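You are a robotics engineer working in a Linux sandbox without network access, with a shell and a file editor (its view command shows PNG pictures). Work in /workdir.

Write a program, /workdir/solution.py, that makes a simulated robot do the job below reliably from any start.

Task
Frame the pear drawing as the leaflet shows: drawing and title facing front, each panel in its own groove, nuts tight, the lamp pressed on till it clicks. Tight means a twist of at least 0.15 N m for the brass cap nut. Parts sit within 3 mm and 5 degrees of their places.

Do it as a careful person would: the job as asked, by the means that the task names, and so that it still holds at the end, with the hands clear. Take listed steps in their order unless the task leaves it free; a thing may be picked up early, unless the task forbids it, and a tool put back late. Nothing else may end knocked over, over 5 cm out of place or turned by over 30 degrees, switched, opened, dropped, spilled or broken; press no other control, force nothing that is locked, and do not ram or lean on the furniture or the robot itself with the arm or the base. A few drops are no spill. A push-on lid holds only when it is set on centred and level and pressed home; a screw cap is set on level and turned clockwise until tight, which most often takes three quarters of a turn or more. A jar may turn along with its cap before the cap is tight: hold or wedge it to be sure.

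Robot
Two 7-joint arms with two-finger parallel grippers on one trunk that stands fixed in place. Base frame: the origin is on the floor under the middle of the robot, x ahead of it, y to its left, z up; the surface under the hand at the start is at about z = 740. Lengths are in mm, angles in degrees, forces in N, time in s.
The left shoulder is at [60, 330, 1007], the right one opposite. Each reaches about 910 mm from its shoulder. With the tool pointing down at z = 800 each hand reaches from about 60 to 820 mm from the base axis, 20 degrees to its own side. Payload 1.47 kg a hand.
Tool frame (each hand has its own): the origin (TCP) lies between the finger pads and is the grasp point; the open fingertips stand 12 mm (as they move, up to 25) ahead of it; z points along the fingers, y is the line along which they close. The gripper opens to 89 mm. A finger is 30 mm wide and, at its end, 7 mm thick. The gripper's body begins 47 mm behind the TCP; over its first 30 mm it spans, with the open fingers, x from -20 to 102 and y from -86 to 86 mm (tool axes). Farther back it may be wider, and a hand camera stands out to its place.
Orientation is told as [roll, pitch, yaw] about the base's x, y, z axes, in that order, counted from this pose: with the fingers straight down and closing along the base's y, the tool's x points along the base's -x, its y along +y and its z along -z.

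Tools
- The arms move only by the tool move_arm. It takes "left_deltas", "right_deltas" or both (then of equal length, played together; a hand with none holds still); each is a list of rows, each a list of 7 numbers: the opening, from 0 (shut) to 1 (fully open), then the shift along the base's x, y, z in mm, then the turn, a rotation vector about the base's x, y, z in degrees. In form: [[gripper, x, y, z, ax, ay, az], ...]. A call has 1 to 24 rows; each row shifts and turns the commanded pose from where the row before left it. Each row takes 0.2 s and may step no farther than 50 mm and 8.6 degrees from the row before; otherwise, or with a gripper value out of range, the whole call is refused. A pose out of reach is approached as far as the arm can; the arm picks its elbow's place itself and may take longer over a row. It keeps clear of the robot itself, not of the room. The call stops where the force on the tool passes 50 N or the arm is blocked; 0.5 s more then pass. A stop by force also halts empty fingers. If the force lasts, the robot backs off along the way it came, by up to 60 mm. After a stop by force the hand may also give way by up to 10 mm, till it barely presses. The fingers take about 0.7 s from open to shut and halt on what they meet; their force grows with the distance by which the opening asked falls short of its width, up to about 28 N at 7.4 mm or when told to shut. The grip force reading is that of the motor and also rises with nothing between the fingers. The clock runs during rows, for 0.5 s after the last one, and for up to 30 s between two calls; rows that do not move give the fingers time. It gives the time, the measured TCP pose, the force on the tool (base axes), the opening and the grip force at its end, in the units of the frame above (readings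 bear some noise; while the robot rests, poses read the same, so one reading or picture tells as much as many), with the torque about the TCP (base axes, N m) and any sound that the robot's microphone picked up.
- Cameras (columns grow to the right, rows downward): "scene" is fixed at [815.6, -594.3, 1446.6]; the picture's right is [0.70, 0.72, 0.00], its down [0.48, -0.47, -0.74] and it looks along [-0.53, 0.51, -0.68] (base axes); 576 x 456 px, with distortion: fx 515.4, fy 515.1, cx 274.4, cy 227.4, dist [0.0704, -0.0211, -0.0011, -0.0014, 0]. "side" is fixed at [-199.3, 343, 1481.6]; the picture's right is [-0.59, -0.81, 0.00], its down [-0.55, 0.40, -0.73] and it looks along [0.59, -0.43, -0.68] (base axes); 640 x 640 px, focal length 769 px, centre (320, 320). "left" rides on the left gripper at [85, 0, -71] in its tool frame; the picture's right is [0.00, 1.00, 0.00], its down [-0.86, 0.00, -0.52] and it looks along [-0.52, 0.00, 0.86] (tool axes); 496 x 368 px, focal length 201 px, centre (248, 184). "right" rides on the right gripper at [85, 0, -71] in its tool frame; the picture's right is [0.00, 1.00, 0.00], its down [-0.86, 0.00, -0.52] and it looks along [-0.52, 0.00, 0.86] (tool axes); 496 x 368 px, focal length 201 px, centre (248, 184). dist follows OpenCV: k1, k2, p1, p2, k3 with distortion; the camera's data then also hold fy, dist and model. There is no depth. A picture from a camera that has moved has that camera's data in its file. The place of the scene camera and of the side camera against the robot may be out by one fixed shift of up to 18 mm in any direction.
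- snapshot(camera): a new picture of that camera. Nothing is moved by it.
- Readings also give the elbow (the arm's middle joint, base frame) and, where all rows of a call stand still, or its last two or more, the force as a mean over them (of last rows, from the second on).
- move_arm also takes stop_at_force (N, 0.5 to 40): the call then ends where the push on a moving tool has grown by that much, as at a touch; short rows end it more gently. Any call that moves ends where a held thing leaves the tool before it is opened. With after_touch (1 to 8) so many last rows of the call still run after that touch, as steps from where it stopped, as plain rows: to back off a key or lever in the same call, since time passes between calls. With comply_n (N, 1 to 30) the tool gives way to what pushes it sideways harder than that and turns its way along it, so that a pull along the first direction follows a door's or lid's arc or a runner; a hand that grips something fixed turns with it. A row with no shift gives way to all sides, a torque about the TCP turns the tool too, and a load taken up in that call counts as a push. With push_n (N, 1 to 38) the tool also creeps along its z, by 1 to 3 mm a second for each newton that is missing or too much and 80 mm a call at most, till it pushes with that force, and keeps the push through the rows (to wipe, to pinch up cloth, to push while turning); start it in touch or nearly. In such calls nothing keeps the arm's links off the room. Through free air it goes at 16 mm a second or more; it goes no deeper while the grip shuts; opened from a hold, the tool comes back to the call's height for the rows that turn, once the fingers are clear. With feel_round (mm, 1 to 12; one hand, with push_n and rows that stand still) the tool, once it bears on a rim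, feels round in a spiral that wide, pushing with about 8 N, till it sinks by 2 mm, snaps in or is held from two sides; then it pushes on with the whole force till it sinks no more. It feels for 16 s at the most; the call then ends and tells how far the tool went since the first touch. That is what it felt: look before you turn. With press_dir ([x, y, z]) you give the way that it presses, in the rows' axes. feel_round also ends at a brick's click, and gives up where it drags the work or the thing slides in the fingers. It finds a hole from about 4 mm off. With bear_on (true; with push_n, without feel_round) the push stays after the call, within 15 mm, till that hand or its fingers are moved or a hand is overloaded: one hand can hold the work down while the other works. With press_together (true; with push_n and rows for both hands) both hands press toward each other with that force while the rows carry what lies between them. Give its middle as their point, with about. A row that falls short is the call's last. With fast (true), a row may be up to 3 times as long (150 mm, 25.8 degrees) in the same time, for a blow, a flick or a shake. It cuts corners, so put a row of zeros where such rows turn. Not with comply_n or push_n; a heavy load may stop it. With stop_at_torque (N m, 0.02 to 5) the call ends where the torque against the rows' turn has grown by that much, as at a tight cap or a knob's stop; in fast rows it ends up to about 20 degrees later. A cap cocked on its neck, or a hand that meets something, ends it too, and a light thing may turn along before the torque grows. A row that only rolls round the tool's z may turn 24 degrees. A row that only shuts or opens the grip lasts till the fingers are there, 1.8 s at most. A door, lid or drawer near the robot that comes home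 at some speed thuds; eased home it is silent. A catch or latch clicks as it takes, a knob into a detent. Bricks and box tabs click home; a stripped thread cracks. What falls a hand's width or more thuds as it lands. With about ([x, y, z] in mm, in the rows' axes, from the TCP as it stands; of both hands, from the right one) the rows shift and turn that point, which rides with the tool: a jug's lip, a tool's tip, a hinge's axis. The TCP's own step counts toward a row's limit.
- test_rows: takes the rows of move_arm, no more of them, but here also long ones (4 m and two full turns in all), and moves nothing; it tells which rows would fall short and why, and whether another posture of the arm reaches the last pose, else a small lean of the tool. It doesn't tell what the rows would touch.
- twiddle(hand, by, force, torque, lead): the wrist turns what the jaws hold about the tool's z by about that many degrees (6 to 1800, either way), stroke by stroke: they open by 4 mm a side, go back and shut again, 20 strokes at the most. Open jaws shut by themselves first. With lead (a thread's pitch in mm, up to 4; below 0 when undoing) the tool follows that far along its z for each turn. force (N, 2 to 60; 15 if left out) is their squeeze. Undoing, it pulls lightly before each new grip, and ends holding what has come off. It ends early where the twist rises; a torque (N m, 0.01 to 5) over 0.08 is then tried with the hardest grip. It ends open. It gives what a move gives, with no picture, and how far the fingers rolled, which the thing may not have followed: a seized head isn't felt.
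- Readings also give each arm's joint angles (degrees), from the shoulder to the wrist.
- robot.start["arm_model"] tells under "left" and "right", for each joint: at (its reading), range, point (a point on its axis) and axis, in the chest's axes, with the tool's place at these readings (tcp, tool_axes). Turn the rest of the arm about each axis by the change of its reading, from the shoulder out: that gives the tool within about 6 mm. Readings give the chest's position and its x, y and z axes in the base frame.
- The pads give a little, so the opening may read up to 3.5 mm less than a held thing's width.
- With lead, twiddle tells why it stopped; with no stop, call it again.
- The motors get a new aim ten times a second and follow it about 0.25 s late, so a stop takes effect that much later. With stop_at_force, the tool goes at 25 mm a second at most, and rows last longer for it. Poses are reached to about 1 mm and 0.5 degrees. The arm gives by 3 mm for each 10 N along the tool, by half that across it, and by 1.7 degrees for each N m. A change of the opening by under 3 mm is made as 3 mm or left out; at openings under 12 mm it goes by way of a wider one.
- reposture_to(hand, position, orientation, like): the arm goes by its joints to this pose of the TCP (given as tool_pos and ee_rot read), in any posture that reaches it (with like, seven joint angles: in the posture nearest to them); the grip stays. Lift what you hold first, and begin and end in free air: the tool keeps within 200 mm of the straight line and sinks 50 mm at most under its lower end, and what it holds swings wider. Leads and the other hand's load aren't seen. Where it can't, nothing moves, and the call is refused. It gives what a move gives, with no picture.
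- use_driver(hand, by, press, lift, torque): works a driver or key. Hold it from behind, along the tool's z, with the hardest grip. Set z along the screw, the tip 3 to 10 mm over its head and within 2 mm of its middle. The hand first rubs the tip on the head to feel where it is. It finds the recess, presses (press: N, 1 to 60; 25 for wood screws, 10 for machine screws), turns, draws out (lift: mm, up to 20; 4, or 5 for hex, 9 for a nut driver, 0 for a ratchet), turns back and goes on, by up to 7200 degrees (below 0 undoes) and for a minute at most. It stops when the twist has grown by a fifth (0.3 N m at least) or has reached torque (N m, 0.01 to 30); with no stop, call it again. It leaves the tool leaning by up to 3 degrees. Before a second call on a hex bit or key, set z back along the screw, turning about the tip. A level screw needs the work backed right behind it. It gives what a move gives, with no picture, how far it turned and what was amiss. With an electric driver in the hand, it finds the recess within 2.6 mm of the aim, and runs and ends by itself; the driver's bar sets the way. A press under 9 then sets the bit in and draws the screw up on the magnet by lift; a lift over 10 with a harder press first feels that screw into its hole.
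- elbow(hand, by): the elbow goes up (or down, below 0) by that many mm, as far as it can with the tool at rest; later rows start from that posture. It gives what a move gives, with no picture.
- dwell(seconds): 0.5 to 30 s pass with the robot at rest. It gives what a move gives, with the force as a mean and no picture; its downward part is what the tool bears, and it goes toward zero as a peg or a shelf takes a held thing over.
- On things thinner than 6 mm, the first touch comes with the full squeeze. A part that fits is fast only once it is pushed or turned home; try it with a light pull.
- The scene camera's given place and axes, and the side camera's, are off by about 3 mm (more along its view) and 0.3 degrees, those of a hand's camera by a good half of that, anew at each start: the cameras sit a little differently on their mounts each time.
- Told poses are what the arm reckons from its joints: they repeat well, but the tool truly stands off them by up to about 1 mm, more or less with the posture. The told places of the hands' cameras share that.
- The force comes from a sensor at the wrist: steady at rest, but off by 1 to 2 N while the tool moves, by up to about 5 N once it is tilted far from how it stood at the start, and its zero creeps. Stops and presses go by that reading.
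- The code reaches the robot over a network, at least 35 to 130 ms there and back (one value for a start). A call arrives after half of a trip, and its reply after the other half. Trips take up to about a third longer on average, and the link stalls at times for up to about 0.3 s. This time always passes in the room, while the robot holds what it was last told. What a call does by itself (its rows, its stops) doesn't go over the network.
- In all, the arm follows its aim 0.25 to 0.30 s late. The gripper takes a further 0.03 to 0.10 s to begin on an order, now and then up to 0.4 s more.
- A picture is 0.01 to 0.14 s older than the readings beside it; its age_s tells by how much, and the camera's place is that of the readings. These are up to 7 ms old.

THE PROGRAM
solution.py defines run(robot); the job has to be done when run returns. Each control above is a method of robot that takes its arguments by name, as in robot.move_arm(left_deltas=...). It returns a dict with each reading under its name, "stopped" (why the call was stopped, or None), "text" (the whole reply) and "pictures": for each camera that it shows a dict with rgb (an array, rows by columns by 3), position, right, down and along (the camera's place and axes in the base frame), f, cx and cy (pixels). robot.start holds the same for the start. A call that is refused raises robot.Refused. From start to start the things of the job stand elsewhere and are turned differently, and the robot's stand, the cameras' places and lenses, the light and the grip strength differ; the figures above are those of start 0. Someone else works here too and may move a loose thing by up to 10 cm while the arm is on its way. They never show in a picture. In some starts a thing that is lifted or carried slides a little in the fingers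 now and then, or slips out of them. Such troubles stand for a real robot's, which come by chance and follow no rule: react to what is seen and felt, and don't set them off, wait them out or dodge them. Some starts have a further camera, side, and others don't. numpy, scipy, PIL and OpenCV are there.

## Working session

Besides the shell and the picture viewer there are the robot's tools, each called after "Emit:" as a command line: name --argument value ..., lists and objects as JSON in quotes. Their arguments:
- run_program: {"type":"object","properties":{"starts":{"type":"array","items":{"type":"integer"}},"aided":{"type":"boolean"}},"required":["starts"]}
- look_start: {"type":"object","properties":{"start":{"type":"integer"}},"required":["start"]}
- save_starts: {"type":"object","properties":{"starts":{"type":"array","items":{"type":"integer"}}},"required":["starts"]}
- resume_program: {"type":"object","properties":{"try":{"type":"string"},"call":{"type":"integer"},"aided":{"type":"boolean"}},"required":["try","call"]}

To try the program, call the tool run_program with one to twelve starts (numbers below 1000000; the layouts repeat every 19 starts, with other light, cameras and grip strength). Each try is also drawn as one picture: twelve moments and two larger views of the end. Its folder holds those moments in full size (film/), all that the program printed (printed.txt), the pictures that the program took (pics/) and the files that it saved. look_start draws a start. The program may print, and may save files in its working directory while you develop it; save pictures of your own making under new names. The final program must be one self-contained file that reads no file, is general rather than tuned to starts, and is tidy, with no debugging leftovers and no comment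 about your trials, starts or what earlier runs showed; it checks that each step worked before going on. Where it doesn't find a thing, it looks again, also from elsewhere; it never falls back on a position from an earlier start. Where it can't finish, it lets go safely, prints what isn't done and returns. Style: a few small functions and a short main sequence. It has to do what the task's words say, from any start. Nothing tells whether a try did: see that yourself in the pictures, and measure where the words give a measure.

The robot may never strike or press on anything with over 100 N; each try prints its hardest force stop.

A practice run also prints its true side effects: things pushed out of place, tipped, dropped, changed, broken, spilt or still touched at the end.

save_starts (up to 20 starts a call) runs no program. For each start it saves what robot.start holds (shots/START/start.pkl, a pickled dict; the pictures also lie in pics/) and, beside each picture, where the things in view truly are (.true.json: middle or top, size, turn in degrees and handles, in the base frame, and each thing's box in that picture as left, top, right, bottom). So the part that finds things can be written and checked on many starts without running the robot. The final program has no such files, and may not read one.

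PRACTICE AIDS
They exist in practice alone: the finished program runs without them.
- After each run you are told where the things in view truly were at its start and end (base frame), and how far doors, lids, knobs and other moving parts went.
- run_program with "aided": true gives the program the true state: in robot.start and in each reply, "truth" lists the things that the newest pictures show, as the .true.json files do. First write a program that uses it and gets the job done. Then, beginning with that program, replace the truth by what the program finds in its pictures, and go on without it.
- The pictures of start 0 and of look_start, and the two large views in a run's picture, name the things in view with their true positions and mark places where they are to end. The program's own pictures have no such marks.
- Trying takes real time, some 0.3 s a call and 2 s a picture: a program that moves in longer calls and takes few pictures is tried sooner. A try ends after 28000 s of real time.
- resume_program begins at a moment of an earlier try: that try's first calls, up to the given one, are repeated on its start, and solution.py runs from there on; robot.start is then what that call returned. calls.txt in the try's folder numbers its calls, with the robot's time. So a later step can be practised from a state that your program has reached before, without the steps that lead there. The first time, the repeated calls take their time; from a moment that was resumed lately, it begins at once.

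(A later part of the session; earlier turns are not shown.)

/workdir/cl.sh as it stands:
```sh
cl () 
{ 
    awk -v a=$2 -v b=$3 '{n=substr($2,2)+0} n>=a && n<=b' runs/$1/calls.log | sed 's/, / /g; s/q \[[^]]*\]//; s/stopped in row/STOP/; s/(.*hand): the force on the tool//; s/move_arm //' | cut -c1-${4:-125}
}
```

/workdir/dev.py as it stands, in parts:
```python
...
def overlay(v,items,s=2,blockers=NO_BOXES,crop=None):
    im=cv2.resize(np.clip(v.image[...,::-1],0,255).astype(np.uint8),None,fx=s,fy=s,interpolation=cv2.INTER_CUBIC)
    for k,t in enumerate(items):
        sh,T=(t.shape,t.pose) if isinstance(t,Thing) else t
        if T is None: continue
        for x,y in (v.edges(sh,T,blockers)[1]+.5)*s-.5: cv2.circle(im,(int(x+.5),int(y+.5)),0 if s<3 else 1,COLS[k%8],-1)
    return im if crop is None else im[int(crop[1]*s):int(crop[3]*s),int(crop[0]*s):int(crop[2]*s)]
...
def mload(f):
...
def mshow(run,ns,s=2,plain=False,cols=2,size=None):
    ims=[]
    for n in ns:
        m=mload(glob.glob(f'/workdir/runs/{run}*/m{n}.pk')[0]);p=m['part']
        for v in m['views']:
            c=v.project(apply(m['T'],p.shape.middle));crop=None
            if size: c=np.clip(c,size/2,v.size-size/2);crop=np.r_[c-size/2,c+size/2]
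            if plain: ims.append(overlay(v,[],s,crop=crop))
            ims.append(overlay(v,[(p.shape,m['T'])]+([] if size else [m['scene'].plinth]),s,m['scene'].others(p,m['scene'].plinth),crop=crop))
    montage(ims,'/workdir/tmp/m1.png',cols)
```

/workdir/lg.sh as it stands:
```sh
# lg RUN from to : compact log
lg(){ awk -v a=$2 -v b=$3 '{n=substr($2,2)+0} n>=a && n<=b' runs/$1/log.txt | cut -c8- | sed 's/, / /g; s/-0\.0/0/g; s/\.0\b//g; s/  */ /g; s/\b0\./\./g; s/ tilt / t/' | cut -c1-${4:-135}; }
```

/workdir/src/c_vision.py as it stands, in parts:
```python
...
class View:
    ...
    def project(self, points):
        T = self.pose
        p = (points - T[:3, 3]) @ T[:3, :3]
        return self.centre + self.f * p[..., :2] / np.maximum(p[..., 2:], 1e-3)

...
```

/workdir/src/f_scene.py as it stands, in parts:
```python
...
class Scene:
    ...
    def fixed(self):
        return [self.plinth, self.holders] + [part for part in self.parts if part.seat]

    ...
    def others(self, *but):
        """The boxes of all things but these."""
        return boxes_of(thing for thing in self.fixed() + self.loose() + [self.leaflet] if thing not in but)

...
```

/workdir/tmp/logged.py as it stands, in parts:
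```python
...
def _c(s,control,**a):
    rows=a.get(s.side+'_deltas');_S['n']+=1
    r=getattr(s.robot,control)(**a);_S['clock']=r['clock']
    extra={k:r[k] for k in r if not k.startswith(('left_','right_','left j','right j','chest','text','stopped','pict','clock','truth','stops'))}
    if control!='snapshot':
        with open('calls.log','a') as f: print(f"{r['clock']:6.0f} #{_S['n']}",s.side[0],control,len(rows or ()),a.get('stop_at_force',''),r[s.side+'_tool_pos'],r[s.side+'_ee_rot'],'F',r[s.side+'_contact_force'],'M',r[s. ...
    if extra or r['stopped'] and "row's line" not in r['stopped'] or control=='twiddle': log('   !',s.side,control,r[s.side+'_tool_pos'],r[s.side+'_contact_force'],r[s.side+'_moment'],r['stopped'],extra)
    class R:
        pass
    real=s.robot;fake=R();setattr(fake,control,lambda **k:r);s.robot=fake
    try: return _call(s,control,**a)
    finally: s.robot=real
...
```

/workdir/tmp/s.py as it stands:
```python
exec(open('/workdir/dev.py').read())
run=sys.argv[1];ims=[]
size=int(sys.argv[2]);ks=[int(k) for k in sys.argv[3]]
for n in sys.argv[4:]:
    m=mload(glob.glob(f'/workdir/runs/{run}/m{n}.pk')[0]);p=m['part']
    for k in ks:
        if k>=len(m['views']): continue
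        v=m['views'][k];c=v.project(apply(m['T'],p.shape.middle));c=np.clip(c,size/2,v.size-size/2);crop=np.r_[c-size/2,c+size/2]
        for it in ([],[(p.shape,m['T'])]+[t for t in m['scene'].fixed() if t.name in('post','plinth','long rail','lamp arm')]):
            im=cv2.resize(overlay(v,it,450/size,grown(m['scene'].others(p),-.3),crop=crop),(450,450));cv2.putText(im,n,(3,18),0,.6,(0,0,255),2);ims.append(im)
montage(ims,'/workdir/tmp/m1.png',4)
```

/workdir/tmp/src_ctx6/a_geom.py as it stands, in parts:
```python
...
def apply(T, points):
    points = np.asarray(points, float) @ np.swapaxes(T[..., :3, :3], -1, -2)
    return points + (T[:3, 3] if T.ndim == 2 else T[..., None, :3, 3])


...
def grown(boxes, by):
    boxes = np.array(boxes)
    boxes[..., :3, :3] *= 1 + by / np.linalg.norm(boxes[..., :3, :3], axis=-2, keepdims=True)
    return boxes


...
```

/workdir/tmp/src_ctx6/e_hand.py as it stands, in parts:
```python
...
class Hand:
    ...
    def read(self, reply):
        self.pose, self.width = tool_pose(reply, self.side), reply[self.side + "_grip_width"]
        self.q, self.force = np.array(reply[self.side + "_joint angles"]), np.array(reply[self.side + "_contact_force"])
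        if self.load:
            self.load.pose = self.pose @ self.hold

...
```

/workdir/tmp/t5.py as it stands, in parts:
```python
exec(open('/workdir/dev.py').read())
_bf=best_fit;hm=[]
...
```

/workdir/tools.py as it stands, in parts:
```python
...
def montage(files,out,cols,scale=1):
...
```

```bash
cd /workdir && . ./lg.sh; . ./cl.sh; tl(){ n=$(grep -m1 "PLAN title" runs/028_start$1/log.txt | sed 's/.*#\([0-9]*\) .*/\1/'); lg 028_start$1 $n $((n+$2)) ${3:-130}; }; for s in 19 27 28 31; do echo == $s; tl $s 95 120; done
```

```text
== 19
#494 PLAN title right c51 w60 lean 35/35 tip[8 0 22] to title [369 -95 760] (1s real 2419)
#498 ! right move_arm [209.8 146.4 818.3] [.3 .8 .3] [09 .07 06] None {'right hand out of reach approached as far as the
#498 >>> Trouble: the right hand didn't get through: out of reach
#516 survey 8 [399.1 -95.2] [('title' [258 194 763])]
#516 PLAN title right c51 w60 lean 35/35 tip[8 0 22] to title [368 -95 760] (1s real 2465)
#520 ! right move_arm [215.2 171.6 848.5] [.3 .9 .3] [09 .08 06] None {'right hand out of reach approached as far as the
#520 >>> Trouble: the right hand didn't get through: out of reach
#538 survey 8 [399.3 -95.1] [('title' [259 195 763])]
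#538 PLAN title right c51 w60 lean 35/35 tip[8 0 22] to title [368 -95 760] (0s real 2509)
#542 ! right move_arm [239.9 170 907] [.4 .6 .7] [05 .13 06] None {'right hand out of reach approached as far as the arm
#542 >>> Trouble: the right hand didn't get through: out of reach
#560 survey 8 [400.1 -95.5] [('title' [259 194 763])]
#560 PLAN title right c51 w60 lean 35/35 tip[8 0 22] to title [369 -96 760] (1s real 2553)
#564 ! right move_arm [237.7 133.7 837.9] [.5 .6 .4] [04 .1 05] None {'right hand out of reach approached as far as the 
#564 >>> Trouble: the right hand didn't get through: out of reach
#583 survey 8 [399.2 -95.1] [('title' [259 195 763])]
#583 PLAN title right c51 w60 lean 35/35 tip[8 0 22] to title [368 -95 760] (0s real 2601)
#587 ! right move_arm [236.2 142.7 838] [0 1 .8] [-.1 .08 08] None {'right hand out of reach approached as far as the ar
#587 >>> Trouble: the right hand didn't get through: out of reach
== 27
#386 PLAN title right c63 w3 lean 0/0 tip[0 0 13] to rest [314 5 746] (32s real 2166)
#390 seen [-.1 .2 0 -.1 0 .5] support .68
#394 seen [.1 .1 0 0 0 -.1] support .73
#405 meas d [-.2 .2 1.7 .3 -.1 0] goal [0 0 0] off [-.5 -.4 27.4 .2 0 0] sup [.78 .46] 
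#408 meas d [-.3 -.9 -.1 -.8 .2 0] goal [0 0 0] off [.1 -.1 5.2 -.6 .2 0] sup [.83 .29] 
#409 dip aim [0 0 0] foot [.7 .2 1.1] F [.7 -.2 4.8]
#411 meas d [0 0 .2 .3 -.1 0] goal [0 0 0] off [.7 .2 1.4 -.3 0 0] sup [.85 .41] 
#415 meas d [-.5 .1 .3 .1 .3 -.1] goal [0 0 0] off [.2 .3 1.7 -.3 .2 -.1] sup [.79 .52] 
#415 PLAN title right c48 w60 lean 45/45 tip[8 0 22] to title [419 4 760] (1s real 2250)
#417 ! right move_arm [274.4 -4.1 824.1] [5.7 -2.3 2.1] [.41 .98 -.15] None {'right hand out of reach approached as far 
#417 >>> Trouble: the right hand didn't get through: out of reach
#436 survey 8 [450.1 3.9] [('title' [310 294 763])]
#436 PLAN title right c63 w3 lean 0/0 tip[0 0 13] to rest [323 5 746] (25s real 2313)
#441 seen [-.2 0 0 0 .1 -.1] support .45
#444 >>> Trouble: the fingers missed the title
#463 survey 8 [450.3 4.5] [('title' [310 294 763])]
#463 PLAN title right c63 w3 lean 0/0 tip[0 0 13] to rest [329 -88 746] (19s real 2396)
#467 seen [.1 .3 0 0 0 .2] support .48
#470 >>> Trouble: the fingers missed the title
== 28
#423 ! right move_arm [365.9 -45.4 1078.3] [-.1 -.1 .4] [.01 .01 .01] None {'head pan tilt': [-5.6 56.4]}
#423 PLAN title right c63 w3 lean 0/0 tip[0 0 13] to rest [263 -60 746] (28s real 2344)
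#424 ! right move_arm [365.7 -45.3 1078.4] [-.3 0 .4] [0 03 .02] None {'head pan tilt': [-5.6 56.4]}
#425 ! left move_arm [309.7 440.3 1157.9] [-.9 -.7 -.2] [.09 -.1 02] None {'head pan tilt': [-5.6 56.4]}
#426 ! right move_arm [258.8 244.9 847.4] [-.5 -.1 .3] [.03 05 .03] None {'head pan tilt': [-5.6 56.4]}
#427 seen [.2 -.4 .1 .1 .1 .8] support .66
#428 ! right move_arm [259.8 244.5 812.2] [-.3 -.1 .4] [0 01 .02] None {'head pan tilt': [-5.6 56.4]}
#429 ! right move_arm [260.2 244.5 788.7] [-.5 .4 .5] [03 04 .02] None {'head pan tilt': [-5.6 56.4]}
#430 ! right move_arm [260.3 243.7 788.3] [.4 .1 .7] [02 04 .02] None {'head pan tilt': [-5.6 56.4]}
#431 seen [.5 -.3 0 .1 .1 0] support .63
#432 ! right move_arm [259.8 243.8 818.6] [-.2 0 -.2] [0 0 .02] None {'head pan tilt': [-5.6 56.4]}
#433 ! right move_arm [260.9 243.8 832.8] [.1 -.1 0] [.01 .05 .02] None {'head pan tilt': [-5.6 56.4]}
#434 ! right move_arm [262.9 -60.1 808.3] [-.3 .1 -.2] [01 02 .02] None {'head pan tilt': [-5.6 56.4]}
#436 ! left move_arm [295.4 93.4 844.3] [-1 -.6 .3] [.06 04 .11] None {'head pan tilt': [-5.6 56.4]}
#439 meas d [-1.3 1.5 1 .6 .3 0] goal [0 0 0] off [-1.8 1.9 25.8 .8 .3 0] sup [.5 .39] 
#440 ! right move_arm [264.4 -61.9 788.8] [-.5 -.6 -.6] [.06 04 .02] None {'head pan tilt': [-5.6 56.4]}
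#442 meas d [1.1 -1.6 -.7 -.9 -.5 0] goal [0 0 0] off [1.1 -2 5.6 -1 -.7 -.1] sup [.55 .72] 
#443 ! right move_arm [263.4 -60.7 789.5] [-.1 -.2 -.1] [.02 .01 .02] None {'head pan tilt': [-5.6 56.4]}
#445 meas d [-.3 .6 .2 0 0 0] goal [0 0 0] off [-.6 .5 6.5 .1 -.1 0] sup [.54 .5] 
#446 ! right move_arm [265.1 -60.7 784.4] [-.1 -.1 .7] [.02 .02 .02] stopped in row 12 (right hand): the force on the to
#446 dip aim [0 0 0] foot [1.1 .5 1.4] F [-.1 -.1 .7]
#448 meas d [-.5 .6 .1 .4 .2 0] goal [0 0 0] off [.7 1.1 1.4 .5 .1 0] sup [.58 .56] 
#449 ! right move_arm [265.1 -60.8 784.4] [-.2 0 .4] [0 .01 .02] None {'head pan tilt': [-5.6 56.4]}
#450 ! right move_arm [263.7 -61.6 844.3] [-.2 -.1 0] [.01 01 .02] None {'head pan tilt': [-5.6 56.4]}
#452 meas d [-.5 -.7 -.3 -.6 .2 -.3] goal [0 0 0] off [.2 .4 1.1 -.1 .3 -.3] sup [.49 .38] 
#452 PLAN title left c48 w60 lean 45/45 tip[8 0 22] to title [369 -45 760] (0s real 2428)
#453 ! left move_arm [295.6 93.4 844.4] [-.9 -.6 .5] [.08 03 .1] None {'head pan tilt': [-5.6 56.4]}
#454 ! right move_arm [289.4 -430 1171.2] [-.2 -.3 .2] [.04 0 .03] None {'head pan tilt': [-5.6 56.4]}
#455 ! right move_arm [311.1 -439.9 1157.4] [-.2 0 .3] [0 .01 .02] None {'head pan tilt': [-5.6 56.4]}
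#456 ! left move_arm [338.3 -5.1 1251.9] [-1 -.8 -.5] [.08 -.12 .04] None {'head pan tilt': [-5.6 56.4]}
#457 ! left move_arm [230 -94.3 853.4] [-.9 -.8 -.4] [.09 -.1 .01] None {'left hand out of reach approached as far as th
#457 >>> Trouble: the left hand didn't get through: out of reach
#458 ! left move_arm [361.7 184.8 1212.4] [-1.3 -.4 -.5] [.08 -.13 -.1] None {'head pan tilt': [-5.6 56.4]}
#459 ! left move_arm [310.2 440.1 1157.9] [-.7 -.2 0] [.03 08 01] None {'head pan tilt': [-5.6 56.4]}
#460 ! right move_arm [302.7 148.3 1092.5] [-.7 .2 -.1] [02 08 0] None {'head pan tilt': [-5.6 56.4]}
#461 ! right move_arm [266.1 186.1 1077.9] [-.2 -.3 .6] [.03 0 .01] None {'head pan tilt': [-5.6 56.4]}
#463 ! right move_arm [370.7 -385.8 1155.1] [-.3 -.1 .3] [.01 01 .03] None {'head pan tilt': [-5.6 56.4]}
#464 ! right move_arm [310.4 -438.8 1155.9] [.2 .2 .1] [01 .06 .01] None {'head pan tilt': [-5.6 56.4]}
#465 ! left move_arm [281.7 -48.7 1071.6] [-1 -.2 .1] [.02 -.11 .01] None {'head pan tilt': [-5.6 56.4]}
#467 ! right move_arm [155.1 -525 1051.6] [-1.8 .8 .7] [-.12 09 -.1] None {'head pan tilt': [-5.6 56.4]}
#469 ! right move_arm [353 -326.5 1054.2] [-1.7 .2 .9] [07 -.16 08] None {'head pan tilt': [-5.6 56.4]}
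#471 ! right move_arm [442.5 -459.1 1069.4] [-1.1 .3 .1] [04 -.13 02] None {'head pan tilt': [-5.6 56.4]}
#473 ! right move_arm [460.6 -206.3 1064.8] [-.9 .4 .1] [06 08 01] None {'head pan tilt': [-5.6 56.4]}
#475 ! left move_arm [508.5 133.7 1055.1] [-.8 .1 .6] [.02 07 .04] None {'head pan tilt': [-5.6 56.4]}
#477 ! left move_arm [380.9 355.5 1046.7] [-1.2 -.2 .2] [.03 -.11 .08] None {'head pan tilt': [-5.6 56.4]}
#478 survey 8 [399.8 -45.4] [('title' [259 244 763])]
#478 PLAN title right c63 w3 lean 0/0 tip[0 0 13] to rest [247 25 746] (25s real 2509)
#479 ! right move_arm [460.6 -206.3 1064.9] [-.8 .4 .3] [05 07 01] None {'head pan tilt': [-5.6 56.4]}
#480 ! right move_arm [247.2 210.2 952.4] [-.4 -.1 .6] [.01 04 .04] None {'head pan tilt': [-5.6 56.4]}
#481 ! right move_arm [260.1 244.9 847.3] [-.2 0 .4] [.02 .02 .03] None {'head pan tilt': [-5.6 56.4]}
#482 seen [.3 0 0 0 .1 0] support .39
#483 ! right move_arm [259.5 244 812.5] [-.4 .1 .3] [01 03 .03] None {'head pan tilt': [-5.6 56.4]}
#484 ! right move_arm [260.1 244.1 786.9] [-.1 .3 .2] [04 .02 .02] None {'head pan tilt': [-5.6 56.4]}
#485 ! right move_arm [260.1 244 786.8] [-.2 .2 .1] [03 0 .03] None {'head pan tilt': [-5.6 56.4]}
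#485 >>> Trouble: the fingers missed the title
#486 ! right move_arm [259.7 244.2 816.7] [-.3 .2 .3] [02 0 .02] None {'head pan tilt': [-5.6 56.4]}
#487 ! right move_arm [227.6 235.7 1074.6] [-1.1 .5 .3] [08 -.12 02] None {'head pan tilt': [-5.6 56.4]}
#489 ! right move_arm [419.6 -322.1 1150.4] [-.2 -.1 0] [.01 0 .03] None {'head pan tilt': [-5.6 56.4]}
#490 ! right move_arm [310.3 -439.2 1157.2] [-.3 .5 0] [08 02 .03] None {'head pan tilt': [-5.6 56.4]}
#491 ! left move_arm [262.6 -25.2 1073.9] [-.9 -.2 .3] [.02 -.11 .02] None {'head pan tilt': [-5.6 56.4]}
#493 ! right move_arm [191.4 -512.3 1047] [-2 1 .6] [-.15 -.13 -.17] None {'head pan tilt': [-5.6 56.4]}
#495 ! right move_arm [369.5 -320.4 1051.9] [-1.2 .6 .3] [09 -.11 07] None {'head pan tilt': [-5.6 56.4]}
#497 ! right move_arm [506.1 -541.3 1075.9] [-.8 .6 .3] [09 07 03] None {'head pan tilt': [-5.6 56.4]}
#499 ! right move_arm [468.5 -231.6 1060.1] [-.9 .6 .3] [09 09 03] None {'head pan tilt': [-5.6 56.4]}
#501 ! left move_arm [472.9 110.4 1053.7] [-1.1 -.1 .1] [.02 -.11 .06] None {'head pan tilt': [-5.6 56.4]}
#503 ! left move_arm [352.6 434.1 1048.3] [-1.1 -.7 .5] [.13 05 .11] None {'head pan tilt': [-5.6 56.4]}
#504 survey 8 [399.5 -44.7] [('title' [259 245 763])]
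#504 PLAN title right c63 w3 lean 0/0 tip[0 0 13] to rest [254 -1 746] (23s real 2594)
#505 ! right move_arm [468.7 -231.9 1060.2] [-.7 .8 .3] [-.12 06 03] None {'head pan tilt': [-5.6 56.4]}
#506 ! right move_arm [263.9 258.8 955.6] [-.4 .2 -.2] [02 05 .03] None {'head pan tilt': [-5.6 56.4]}
#507 ! right move_arm [259.7 245.5 846.6] [-.1 .3 -.1] [03 .01 .02] None {'head pan tilt': [-5.6 56.4]}
#508 seen [.2 .3 0 0 0 .2] support .50
#509 ! right move_arm [258.4 245.5 812.8] [-.2 .2 .3] [02 0 .02] None {'head pan tilt': [-5.6 56.4]}
#510 ! right move_arm [260.7 245.3 787.8] [-.1 .2 .2] [02 .01 .04] None {'head pan tilt': [-5.6 56.4]}
#511 ! right move_arm [260.7 245.3 787.9] [-.1 .3 .2] [02 .01 .03] None {'head pan tilt': [-5.6 56.4]}
#511 >>> Trouble: the fingers missed the title
#512 ! right move_arm [260 245.4 817.6] [0 0 .1] [.01 .03 .03] None {'head pan tilt': [-5.6 56.4]}
#513 ! right move_arm [243.7 171.1 1072.1] [-.8 .8 .4] [-.12 08 03] None {'head pan tilt': [-5.6 56.4]}
#515 ! right move_arm [352 -404.6 1151.9] [.1 0 .1] [.01 .04 .04] None {'head pan tilt': [-5.6 56.4]}
#516 ! right move_arm [308.9 -440.1 1156.2] [-.2 0 -.2] [.01 0 .03] None {'head pan tilt': [-5.6 56.4]}
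#517 ! left move_arm [254.9 -51.1 1075.6] [-.7 .1 .2] [01 08 01] None {'head pan tilt': [-5.6 56.4]}
== 31
#435 PLAN title right c64 w3 lean 0/0 tip[0 0 13] to rest [265 -41 746] (23s real 2253)
#439 seen [-.8 .4 0 0 0 .7] support .66
#443 seen [.1 -.3 0 0 .2 .1] support .61
#452 meas d [-1.2 -1.2 -.3 -.1 .1 .1] goal [0 0 0] off [-.1 -1.4 25.4 -.2 -.2 .3] sup [.74 .51] 
#455 meas d [.4 .4 .1 .2 -.1 0] goal [0 0 0] off [.1 .2 5.5 .5 -.1 -.2] sup [.83 .55] 
#456 dip aim [0 0 0] foot [.5 .2 -.2] F [-1.2 -.4 5.3]
#458 meas d [0 -.1 -.2 -.7 .4 0] goal [0 0 0] off [.4 .1 -.4 -.5 .4 -.2] sup [.84 .64] 
#462 meas d [-.8 .1 1.9 .9 1 -.6] goal [0 0 0] off [-.3 .3 1.4 .4 1.4 -.8] sup [.73 .75] 
#462 PLAN title right c48 w60 lean 39/40 tip[6 0 20] to title [369 6 760] (1s real 2334)
#465 seen [-.5 1.1 -1 .1 -.2 0] support .70
#469 seen [.1 -.3 -.3 .1 -.1 0] support .82
#480 meas d [1.1 0 -2.1 .2 4.2 0] goal [-.1 .1 -.1] off [1.1 .4 30.6 .1 4.3 -.1] sup [.57 .74] 
#483 meas d [1.8 .5 -.2 0 1.9 0] goal [.2 .1 -.1] off [1.2 0 33.3 .1 1.9 .2] sup [.23 .74] 
#486 meas d [1.7 .2 .7 .1 -.5 0] goal [-.1 -.1 0] off [1.8 1.2 14.8 .2 -.2 -.2] sup [.07 .28] 
#487 dip aim [-.1 -.1 0] foot [.2 -.9 7.8] F [-1 .4 -.1]
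#489 meas d [-4.6 -.7 -.4 -.2 1.6 0] goal [.1 0 0] off [-4.4 -1.6 7.3 -.2 1.3 -.3] sup [.25 .58] 
#492 meas d [3.9 .3 0 .2 -1.3 0] goal [.1 .1 .1] off [-.8 -1.4 14.1 0 0 -.3] sup [.09 .64] 
#493 dip aim [.1 .1 .1] foot [1.8 .3 6.2] F [0 .2 0]
#495 meas d [-3.9 -.2 -.1 -.1 1.3 0] goal [.1 0 0] off [-2.1 .2 6 0 .9 -.4] sup [.22 .58] 
#498 meas d [4.7 .1 .3 .2 -1.6 0] goal [0 0 .1] off [.6 .6 14.5 0 -.3 -.2] sup [.04 .59] 
#499 dip aim [.1 -.6 .1] foot [.5 -.8 7.4] F [-.8 .6 .4]
#501 meas d [-2.5 .1 -.1 -.2 -.7 0] goal [.1 -.1 0] off [-2.1 -.6 7.3 -.1 -1 -.3] sup [.13 .62] 
#504 meas d [-.3 0 -.2 .1 2.4 0] goal [.6 .1 0] off [-3 -1.4 13.8 0 1.4 -.3] sup [.3 .69] 
#507 meas d [0 -.1 -.1 -.2 8.5 0] goal [.2 .2 0] off [.8 .4 33.3 -.1 8 .2] sup [.25 .78] 
#510 meas d [-.3 -.1 1.1 .1 2.7 0] goal [-.1 .2 -.2] off [-.5 -.1 33.3 -.1 2.8 -.1] sup [.14 .46] 
#513 meas d [.7 -.2 -.5 0 -.6 0] goal [0 .3 -.1] off [1.5 .1 33.1 .2 -.4 -.1] sup [.17 .69] 
#516 meas d [-.3 .1 -.5 0 -.8 0] goal [0 .2 .1] off [-.2 -.6 13.5 0 -.8 -.2] sup [.26 .71] 
#519 meas d [-.5 0 .1 0 1.3 0] goal [-.1 .2 .1] off [-.5 .4 14.2 -.1 1.1 .4] sup [.36 .74] 
#521 dip aim [.4 .9 .1] foot [-.2 0 6.1] F [-.5 0 -.1]
#523 meas d [-1.9 .1 -.3 -.1 .1 0] goal [.1 .1 -.1] off [-2.1 0 5.9 -.1 .3 -.2] sup [.58 .62] 
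#526 meas d [1.4 -.3 .2 .1 -.2 0] goal [-.2 .2 0] off [-.4 0 14.9 .1 0 -.1] sup [.41 .78] 
#527 dip aim [-1.2 .1 0] foot [-.5 -.3 6] F [.2 .4 0]
#529 meas d [-1.3 0 -.2 -.1 -1 0] goal [0 .2 0] off [-1.7 -.4 5.9 -.1 -1 -.2] sup [.6 .64] 
```

```bash
cd /workdir && sed -i "s/'clock','truth','stops'))}/'clock','truth','stops','head'))}/" tmp/logged.py; sed -i "s/ {'head pan tilt[^}]*}//; s/, 'head pan tilt[^]]*\]//; s/'head pan tilt[^]]*\], //" runs/028_*/calls.log; sed -i "/None {'head pan tilt[^]]*\]}/d" runs/028_*/log.txt; . ./lg.sh; . ./cl.sh; tl(){ n=$(grep -m1 "PLAN title" runs/028_start$1/log.txt | sed 's/.*#\([0-9]*\) .*/\1/'); lg 028_start$1 $n $((n+$2)) ${3:-130}; }; for s in 23 32 33; do echo == $s; tl $s 260 100 | grep -v -E "meas|seen" | head -24; done; echo; lg 028_start31 520 560 100 | grep -v meas | head -8; cl 028_start31 536 552
```

```text
== 23
#456 PLAN title right c60 w60 lean 30/30 tip[3 0 19] to title [469 -44 760] (2s real 2338)
#490 dip aim [.1 0 0] foot [-.2 -.2 7.4] F [-1.6 -1.1 .1]
#512 dip aim [-.1 -.1 0] foot [-.4 .3 8.3] F [-1.6 -.9 .2]
#524 dip aim [0 -.6 .1] foot [.7 -.4 8.3] F [-.9 -.7 .2]
#546 dip aim [.3 .7 0] foot [0 .1 9.1] F [-1.1 -1.1 .1]
#564 dip aim [-1.2 -.2 .1] foot [-1 0 7.5] F [-.9 -1 -.3]
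#570 dip aim [.9 -.7 .1] foot [1.6 -.1 8.6] F [-1 -.8 .4]
#576 dip aim [-.4 1.3 0] foot [-.3 2.1 8.5] F [-.9 -.9 .2]
#598 dip aim [-.6 -1.3 0] foot [-1.4 -.7 7.7] F [-1.2 -.7 0]
#620 dip aim [1.5 .5 .1] foot [2.2 .8 8.9] F [-1 -.4 .4]
#642 dip aim [-1.6 .7 .1] foot [-1.6 .9 7.9] F [-1 -.7 .5]
#664 dip aim [.6 -1.7 .1] foot [.9 -1.6 8.3] F [-.8 -.8 .3]
#670 dip aim [.4 1.8 0] foot [.9 2.1 8.5] F [-.7 -.8 .4]
#688 dip aim [-1.8 -1 .1] foot [-1.8 -.8 7.3] F [-1.3 -1 -.2]
#710 dip aim [1.9 -.6 0] foot [1.6 -.4 8.8] F [-1.2 -.9 .2]
#713 >>> Trouble: the title doesn't go into its seat
== 32
#438 PLAN title left c63 w3 lean 0/0 tip[0 0 13] to rest [355 -61 746] (22s real 2312)
#459 dip aim [0 0 0] foot [.2 -1.5 .9] F [.4 1.6 6.5]
#465 PLAN title right c48 w60 lean 44/45 tip[8 0 22] to title [469 105 760] (0s real 2382)
#490 dip aim [-.1 .1 .1] foot [-.2 -.4 7.6] F [-.9 .1 .6]
#499 dip aim [.1 .1 .2] foot [.9 .6 8.2] F [-.9 0 .8]
#521 dip aim [.2 -.5 .1] foot [.5 -.7 8.8] F [-1 0 .9]
#533 dip aim [.7 .8 .2] foot [2.1 .5 6.4] F [1.4 .5 -.3]
#542 dip aim [-1 -.1 .1] foot [-1.3 .3 8.4] F [-.7 0 1]
#548 dip aim [1.1 -.5 .1] foot [1.7 -1.2 7.7] F [-.7 .2 .8]
#554 dip aim [-.4 1.3 .2] foot [.4 1.5 8.2] F [-1 .1 .4]
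#560 dip aim [-.7 -1.2 .2] foot [-.9 -.7 8] F [-.9 .1 1.1]
#578 dip aim [1.6 .7 .1] foot [2.2 .7 1.3] F [-.7 .1 .7]
#585 press title 1.9 top [468.9 105 786.1]
#597 >>> Trouble: the title doesn't go home
#614 ! right move_arm [538.7 -376.1 1062.9] [-.5 1.3 -.1] [-.16 08 07] None {'heard': 'thud thud'}
#621 survey 8 [500.5 105.6] [('title' [360 396 763])]
#621 PLAN title left c63 w3 lean 0/0 tip[0 0 13] to rest [365 59 746] (18s real 2833)
#627 >>> Trouble: the fingers missed the title
#644 survey 8 [500.1 106] [('title' [469 106 779])]
#644 PLAN title right c89 w60 lean 41/40 tip[-7 0 14] to rest [348 -122 746] (19s real 2912)
#652 >>> Trouble: the title is no longer where it was
#673 survey 8 [500.5 105.2] [('title' [469 105 779])]
#673 PLAN title right c88 w60 lean 44/45 tip[-6 0 15] to rest [346 48 746] (17s real 3001)
#691 dip aim [0 0 0] foot [-.6 0 -1.4] F [-1.2 -.8 3.2]
== 33
#465 ! left move_arm [415.5 54.8 1077.1] [-.2 -.3 .3] [.03 02 0] None {'head pan tilt': [5.8 58.6]}
#465 PLAN title left c64 w3 lean 0/0 tip[0 0 13] to rest [315 7 746] (19s real 2380)
#466 ! left move_arm [415.3 54.9 1076.9] [-.2 -.4 .2] [.04 01 01] None {'head pan tilt': [5.8 58.6]}
#467 ! left move_arm [310.3 344.3 847.3] [0 -.4 .3] [.05 0 0] None {'head pan tilt': [5.8 58.6]}
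#469 ! left move_arm [311 343.4 812.6] [.3 -.1 .5] [.02 .04 0] None {'head pan tilt': [5.8 58.6]}
#470 ! left move_arm [311.3 344.9 787.4] [-.1 -.4 .4] [.04 01 0] None {'head pan tilt': [5.8 58.6]}
#471 ! left move_arm [310.9 344.9 787.4] [-1.3 -.5 .3] [.05 .03 03] None {'head pan tilt': [5.8 58.6
#473 ! left move_arm [311.7 344.3 817.3] [-.1 -.4 -.1] [.05 01 0] None {'head pan tilt': [5.8 58.6]}
#474 ! left move_arm [310.4 345.2 831.9] [-.1 -.1 -.3] [.01 03 0] None {'head pan tilt': [5.8 58.6]}
#475 ! left move_arm [291.5 37 966.2] [.4 -.3 .2] [.02 .08 0] None {'head pan tilt': [5.8 58.6]}
#476 ! left move_arm [315.1 6.7 808.7] [-.2 -.3 -.1] [.03 02 0] None {'head pan tilt': [5.8 58.6]}
#478 ! right move_arm [402.2 -127.5 841.1] [.1 .4 4.5] [-.54 -.25 .04] None {'head pan tilt': [5.8 5
#482 ! left move_arm [315.2 8.2 788.7] [-.6 0 -.3] [.03 06 0] None {'head pan tilt': [5.8 58.6]}
#485 ! left move_arm [316.1 7.5 783.2] [-.2 3.4 7.8] [04 .07 06] None {'head pan tilt': [5.8 58.6]}
#485 dip aim [0 0 0] foot [1.1 -.1 .3] F [-.2 3.4 7.8]
#488 ! left move_arm [316.2 7.4 783.1] [0 0 .4] [01 .01 0] None {'head pan tilt': [5.8 58.6]}
#489 ! left move_arm [314.9 7.2 840.8] [0 -.1 .2] [.01 .01 0] None {'head pan tilt': [5.8 58.6]}
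#491 PLAN title right c48 w60 lean 44/45 tip[8 0 22] to title [419 54 760] (1s real 2466)
#492 ! right move_arm [402.2 -127.4 841.3] [-.2 .1 4.5] [-.52 -.27 02] None {'head pan tilt': [5.8 5
#493 ! left move_arm [243.8 411 1193.8] [-.2 0 .4] [0 01 0] None {'head pan tilt': [5.8 58.6]}
#494 ! left move_arm [311.1 440.1 1156.6] [-.1 .1 .5] [02 01 01] None {'head pan tilt': [5.8 58.6]}
#495 ! right move_arm [292.7 -27.4 1028.6] [.3 1 -1.6] [-.2 01 08] None {'head pan tilt': [5.8 58.6]
#496 ! right move_arm [274.4 31 823.6] [.9 .9 -1.7] [-.15 04 -.14] None {'head pan tilt': [5.8 58.6]
#498 ! right move_arm [296.6 18.5 800.8] [.6 .9 -1.7] [-.14 06 -.12] None {'head pan tilt': [5.8 58.

#521 dip aim [.4 .9 .1] foot [-.2 0 6.1] F [-.5 0 -.1]
#527 dip aim [-1.2 .1 0] foot [-.5 -.3 6] F [.2 .4 0]
#533 dip aim [.9 -.4 .1] foot [0 -.5 6] F [-.9 .7 -.4]
#539 dip aim [-.4 1.5 0] foot [0 2 7.3] F [-.9 .2 .9]
#548 dip aim [-.8 -1.1 0] foot [.1 -1.1 3.4] F [.1 .7 .7]
#551 ! right move_arm [350 5.7 798.5] [2.6 2.5 1.8] [-.16 .3 -.27] stopped in row 3 (right hand): th
#551 >>> Trouble: the right hand didn't get through: stopped in row 3 (right hand): the force on the
#552 >>> Trouble: there is no place to put the title down
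  1106 #536 r 1  [349.6 5.5 808.3] [0.0 -58.3 0.0] F [-0.2 0.3 -0.2] M [-0.06 0.03 -0.06] w 60.0   
  1108 #539 r 13 4 [349.3 7.7 800.9] [0.1 -58.3 -0.1] F [-0.9 0.2 0.9] M [-0.02 -0.01 -0.04] w 60.0  STOP 8  changed by as mu
  1110 #542 r 1  [349.0 7.5 807.8] [0.0 -58.3 0.0] F [-0.4 0.2 0.0] M [-0.05 0.04 -0.04] w 60.0   
  1111 #545 r 1 8 [348.4 6.1 807.5] [-0.5 -59.4 0.4] F [-0.2 0.5 -0.5] M [-0.06 0.0 -0.09] w 60.0   
  1114 #548 r 12 4 [348.6 4.9 796.4] [-0.3 -59.4 -0.2] F [0.1 0.7 0.7] M [0.02 0.0 -0.11] w 60.0  STOP 10  changed by as much
  1115 #551 r 3 10 [350.0 5.7 798.5] [0.2 -59.7 0.0] F [2.6 2.5 1.8] M [-0.16 0.3 -0.27] w 60.0  STOP 3  passed its limit at 
  1117 #552 r 4  [348.3 5.2 825.7] [-0.6 -59.6 1.0] F [-0.4 0.1 -0.4] M [-0.05 -0.01 -0.03] w 60.0   
```

```bash
cd /workdir && ls runs/028_start32/film runs/028_start32/pics | head -30; . ./cl.sh; cl 028_start32 578 616 150 | cut -c8-; cl 028_start23 710 735 | cut -c8-
```

```text
runs/028_start32/film:
00_0s.png
01_44s.png
02_93s.png
03_135s.png
04_223s.png
05_311s.png
06_388s.png
07_543s.png
08_926s.png
09_1200s.png
10_1341s.png
11_1508s.png

runs/028_start32/pics:
000_left.json
000_left.png
000_right.json
000_right.png
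000_scene.json
000_scene.png
000_side.json
000_side.png
004_left.json
004_left.png
007_right.json
007_right.png
009_left.json
009_left.png
012_right.json
#578 r 12 4 [462.6 105.5 798.7] [0.5 -44.7 -0.3] F [-0.7 0.1 0.7] M [0.02 -0.1 -0.01] w 60.1  STOP 12  changed by as much as was asked; the com
#581 r 2 10 [460.9 105.6 798.3] [0.6 -47.7 -0.4] F [-1.8 -1.6 6.6] M [0.12 -0.08 0.0] w 60.1   
#582 r 1  [460.8 105.6 798.2] [0.6 -47.7 -0.5] F [-0.9 0.1 0.2] M [-0.02 -0.1 -0.01] w 71.9   
#583 r 5  [415.6 104.4 835.0] [0.0 -47.4 0.0] F [-0.7 0.4 0.1] M [-0.05 -0.09 -0.05] w 71.9   
#586 r 1  [416.1 104.5 835.0] [0.0 -47.4 0.0] F [-0.8 0.3 0.3] M [-0.03 -0.08 -0.03] w 0.0   
#587 r 5  [447.0 106.3 822.7] [-0.1 -15.1 -0.1] F [-0.7 0.3 0.2] M [-0.05 -0.12 -0.01] w 0.0   
#588 r 14 6 [449.1 105.5 807.6] [-0.1 -15.1 -0.1] F [-0.6 0.1 1.3] M [-0.04 -0.1 -0.02] w 0.0  STOP 11  changed by as much as was asked; the co
#589 r 1  [447.6 104.0 815.9] [-0.1 -15.1 -0.1] F [-0.4 0.2 0.2] M [-0.03 -0.07 -0.01] w 0.0   
#590 r 12 14 [449.3 104.9 807.6] [-0.1 -15.3 -0.4] F [-1.1 -0.2 2.3] M [-0.04 -0.19 0.0] w 0.0  STOP 11  changed by as much as was asked; the c
#591 r 1  [446.3 104.6 814.7] [-0.2 -14.7 0.6] F [-0.5 0.3 0.1] M [-0.05 -0.07 0.0] w 0.0   
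#592 r 14 22 [448.0 105.2 791.6] [0.3 -15.0 -0.1] F [-2.9 -1.1 6.0] M [-0.1 -0.07 -0.04] w 0.0   
#593 r 1  [448.5 104.5 809.8] [0.2 -14.9 0.0] F [-0.4 0.2 0.1] M [-0.04 -0.06 -0.01] w 0.0   
#594 r 13 30 [448.5 105.1 791.6] [0.2 -15.1 0.0] F [-5.4 -3.6 11.7] M [-0.2 -0.06 -0.05] w 0.0   
#595 r 1  [448.3 104.4 807.1] [0.2 -15.0 0.0] F [-0.4 0.4 0.7] M [-0.06 -0.05 0.0] w 0.0   
#596 r 14 38 [448.1 105.1 791.5] [0.2 -15.3 0.0] F [-7.9 -7.6 18.5] M [-0.19 -0.07 -0.05] w 0.0   
#597 r 2  [448.0 103.9 834.6] [-0.2 -14.8 -0.4] F [-1.1 -0.2 0.2] M [0.02 -0.17 0.02] w 0.0   
#598 r 4  [440.3 103.1 862.0] [-0.4 -14.4 -0.4] F [-0.1 0.5 -3.9] M [-0.06 0.08 -0.01] w 0.0   
#599 r 4  [433.1 104.2 890.5] [-0.3 -14.3 -0.4] F [-0.3 0.1 -1.1] M [-0.07 0.26 -0.01] w 0.0   
#600 r 3  [425.4 104.7 922.4] [-0.2 -14.4 -0.4] F [-0.6 0.5 -6.6] M [-0.07 0.19 -0.01] w 0.0   
#601 r 4  [417.6 105.7 950.7] [-0.1 -14.4 -0.3] F [-0.7 0.8 -7.3] M [-0.09 0.19 -0.02] w 0.0   
#602 l 11  [325.7 431.5 1055.3] [-20.2 32.3 78.8] F [1.1 0.2 0.0] M [-0.03 0.1 -0.09] w 14.9   
#604 r 15  [391.0 14.5 1069.2] [8.1 11.5 -28.3] F [-0.2 0.1 -6.3] M [0.27 0.41 -0.02] w 0.0   
#606 r 19  [309.9 -440.7 1157.8] [0.4 -0.2 -90.1] F [-0.6 0.0 -7.3] M [0.39 -0.08 0.0] w 0.0   
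#607 l 24  [403.4 4.8 1210.6] [-4.0 3.5 68.1] F [0.9 0.2 -0.3] M [-0.05 0.11 0.0] w 14.9   
#608 l 14  [324.3 -292.9 1083.3] [-8.9 2.0 59.6] F [1.0 0.3 0.0] M [-0.06 0.12 -0.01] w 14.9   
#610 l 24  [423.5 221.1 1192.7] [0.1 -11.9 83.6] F [0.7 -0.1 0.0] M [0.0 0.09 0.03] w 14.9   
#611 l 13  [310.2 440.0 1155.8] [0.1 0.2 90.0] F [0.7 0.1 0.4] M [-0.03 0.1 0.02] w 14.9   
#612 r 13  [463.6 -148.7 1056.8] [9.2 25.6 -55.9] F [-0.3 1.0 -6.7] M [0.5 0.25 -0.01] w 0.0   
#614 r 12  [538.7 -376.1 1062.9] [-18.1 21.5 -156.9] F [-0.5 1.3 -0.1] M [-0.16 -0.08 -0.07] w 0.0   {'heard': 'thud thud'}
#616 r 13  [608.5 -32.0 1064.6] [-12.7 17.7 -124.0] F [-0.4 0.7 0.2] M [-0.11 -0.05 -0.02] w 0.0   
#710 r 17 4 [462.8 -44.8 805.2] [0.0 -32.7 -0.1] F [-1.2 -0.9 0.2] M [0.1 -0.13 0.06] w 60.0  STOP 11  changed by as m
#713 r 1  [462.1 -45.2 811.1] [-0.1 -32.6 -0.1] F [-1.0 -0.7 -0.3] M [0.06 -0.11 0.04] w 60.0   
#714 r 4  [462.4 -45.4 840.6] [-0.1 -32.7 -0.1] F [-1.0 -0.8 -0.4] M [0.06 -0.13 0.03] w 60.0   
#715 r 4  [462.1 -44.7 870.7] [-0.1 -32.7 -0.1] F [-1.1 -0.8 -0.3] M [0.06 -0.13 0.05] w 60.0   
#716 r 4  [462.0 -44.6 900.6] [-0.1 -32.8 0.0] F [-2.1 -1.1 -2.9] M [0.08 -0.25 0.07] w 60.0   
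#717 r 4  [462.3 -44.9 930.9] [0.0 -32.7 -0.1] F [-1.2 -0.9 -0.4] M [0.08 -0.16 0.05] w 60.0   
#718 r 4  [462.4 -45.3 961.1] [-0.1 -32.7 -0.1] F [-0.9 -0.9 -0.5] M [0.09 -0.13 0.05] w 60.0   
#719 r 4  [462.8 -46.2 982.9] [-0.4 -32.1 0.2] F [0.7 -0.5 -14.5] M [0.12 0.02 0.12] w 60.0   
#720 r 17  [329.9 -0.2 816.7] [0.1 -30.8 -30.2] F [-1.6 -0.3 -0.2] M [0.02 -0.2 0.07] w 60.0   
#722 l 21  [424.1 128.4 848.7] [62.2 33.0 136.7] F [-1.2 0.6 0.0] M [-0.04 -0.02 0.11] w 52.4   
#726 r 3 8 [326.5 -0.1 808.3] [0.1 -35.4 -30.0] F [-1.5 -0.6 -0.1] M [0.04 -0.16 0.1] w 60.0   
#729 r 4 8 [328.4 -0.8 788.5] [0.2 -33.7 -30.1] F [-1.5 -0.5 -0.1] M [0.04 -0.18 0.08] w 60.0   
#732 r 12 10 [328.0 -0.7 782.8] [0.2 -33.9 -30.1] F [-2.6 -2.7 5.9] M [-0.07 -0.16 0.1] w 60.0   
#735 r 1  [328.0 -0.6 782.8] [0.2 -33.7 -30.1] F [-1.3 -0.5 0.1] M [0.04 -0.17 0.09] w 72.0   
```

View /workdir/runs/028_start31/film.png

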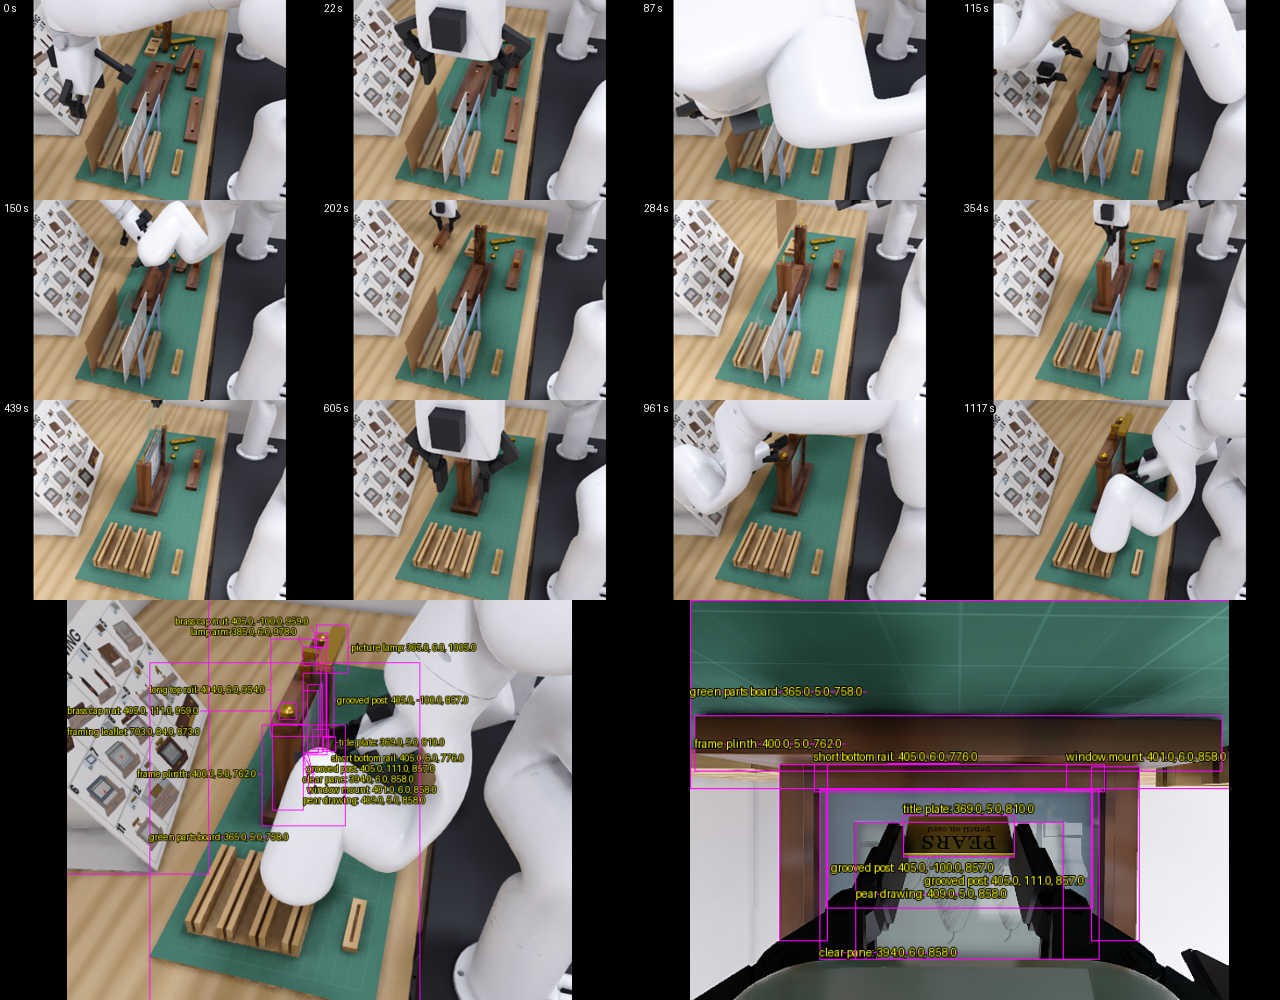

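```bash
cd /workdir && . ./lg.sh; lg 028_start23 456 495 | cut -c1-110; lg 028_start32 465 500 | cut -c1-110; python tmp/s.py 028_start23 110 01 489 492 2>/dev/null || ls runs/028_start23/m4[6-9]*.pk
```

```text
#456 PLAN title right c60 w60 lean 30/30 tip[3 0 19] to title [469 -44 760] (2s real 2338)
#461 seen [-.5 -.7 0 .1 0 -.1] support .83
#465 seen [-1.2 .5 -.7 .4 -.1 -.1] support .75
#473 meas d [.6 -.4 -.6 .1 -2.6 -.1] goal [0 .1 .1] off [.9 .1 32.7 -.2 -2.6 -.2] sup [.37 .75] 
#476 meas d [-.8 -.1 .2 0 -2.2 0] goal [.2 .1 .1] off [-.6 -.1 33.6 .2 -2.4 .2] sup [.38 .41] 
#479 meas d [-.7 .4 .3 0 0 0] goal [.1 0 0] off [-1 .1 32.6 .2 .1 -.2] sup [.3 .73] 
#482 meas d [.1 -.3 -.2 -.1 1.9 0] goal [-.1 0 .2] off [.7 -.1 14 .2 1.9 -.2] sup [.35 .55] 
#485 meas d [.7 .5 0 .1 1.8 0] goal [-.2 -.1 .1] off [-.5 .5 13.6 0 2.1 .4] sup [.38 .78] 
#488 meas d [.1 -.4 0 0 -2 0] goal [.1 0 0] off [.5 -.5 33.5 0 -2.2 -.4] sup [.39 .7] 
#490 dip aim [.1 0 0] foot [-.2 -.2 7.4] F [-1.6 -1.1 .1]
#492 meas d [.1 .1 .7 0 -4.6 0] goal [-.1 0 0] off [0 0 8 0 -4.4 .2] sup [.37 .73] 
#495 meas d [.3 -.3 -1.3 0 -.3 0] goal [0 0 .1] off [.2 -1 12.9 .1 -4.8 0] sup [.52 .76] 
#465 meas d [-2 .8 -1 .5 1 -.4] goal [0 0 0] off [-.1 .3 -.7 1.1 .1 -.5] sup [.14 .55] 
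#465 PLAN title right c48 w60 lean 44/45 tip[8 0 22] to title [469 105 760] (0s real 2382)
#471 seen [2.6 -.7 .8 -.2 -.2 0] support .83
#475 seen [.3 -.4 .4 0 .1 .1] support .80
#483 meas d [-.5 -.5 -.9 0 .6 0] goal [.1 .3 .2] off [.1 -.6 32 -.1 .7 0] sup [.32 .32] 
#486 meas d [3.2 .8 .5 -.1 -1.1 .1] goal [-.1 0 .2] off [2.7 .6 14.2 -.1 -1.2 0] sup [.29 .47] 
#489 meas d [-.8 -.6 -.4 -.1 .4 0] goal [-.1 .1 .1] off [0 -.1 14.6 0 .5 .1] sup [.3 .46] 
#490 dip aim [-.1 .1 .1] foot [-.2 -.4 7.6] F [-.9 .1 .6]
#492 meas d [.2 .5 .4 .1 -.1 0] goal [.1 .1 .2] off [-.1 .1 7.9 .3 .1 0] sup [.53 .24] 
#495 meas d [-1 -.2 .2 0 .4 0] goal [.2 .1 0] off [-1.1 -.3 14.8 -.1 .8 .1] sup [.38 .81] 
#498 meas d [.8 0 -.4 0 -.3 0] goal [.1 .1 .2] off [.3 .1 13.1 -.1 -.2 .1] sup [.42 .3] 
#499 dip aim [.1 .1 .2] foot [.9 .6 8.2] F [-.9 0 .8]
runs/028_start23/m46.pk
runs/028_start23/m461.pk
runs/028_start23/m465.pk
runs/028_start23/m473.pk
runs/028_start23/m476.pk
runs/028_start23/m479.pk
runs/028_start23/m482.pk
runs/028_start23/m485.pk
runs/028_start23/m488.pk
runs/028_start23/m49.pk
runs/028_start23/m492.pk
runs/028_start23/m495.pk
runs/028_start23/m498.pk
```

```bash
cd /workdir && cat > tmp/s2.py <<'EOF'
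exec(open('/workdir/dev.py').read())
ims=[];size=int(sys.argv[1]);W=int(sys.argv[2])
for a in sys.argv[3:]:
    s,n,ks=a.split(':');m=mload(glob.glob(f'/workdir/runs/*_start{s}/m{n}.pk')[-1]);p=m['part']
    for k in map(int,ks):
        if k>=len(m['views']): continue
        v=m['views'][k];c=v.project(apply(m['T'],p.shape.middle));sz=size if k else size*2;sz=min(sz,360);c=np.clip(c,sz/2,v.size-sz/2);crop=np.r_[c-sz/2,c+sz/2]
        for it in ([],[(p.shape,m['T'])]+[t for t in m['scene'].fixed() if t.name in('plinth',)]):
            im=cv2.resize(overlay(v,it,W/sz,grown(m['scene'].others(p),-.3),crop=crop),(W,W));cv2.putText(im,a,(3,18),0,.6,(0,0,255),2);ims.append(im)
montage(ims,'/workdir/tmp/m1.png',4)
EOF
python tmp/s2.py 90 400 23:492:01 32:492:01 24:436:01
```

```text
(no output)
```

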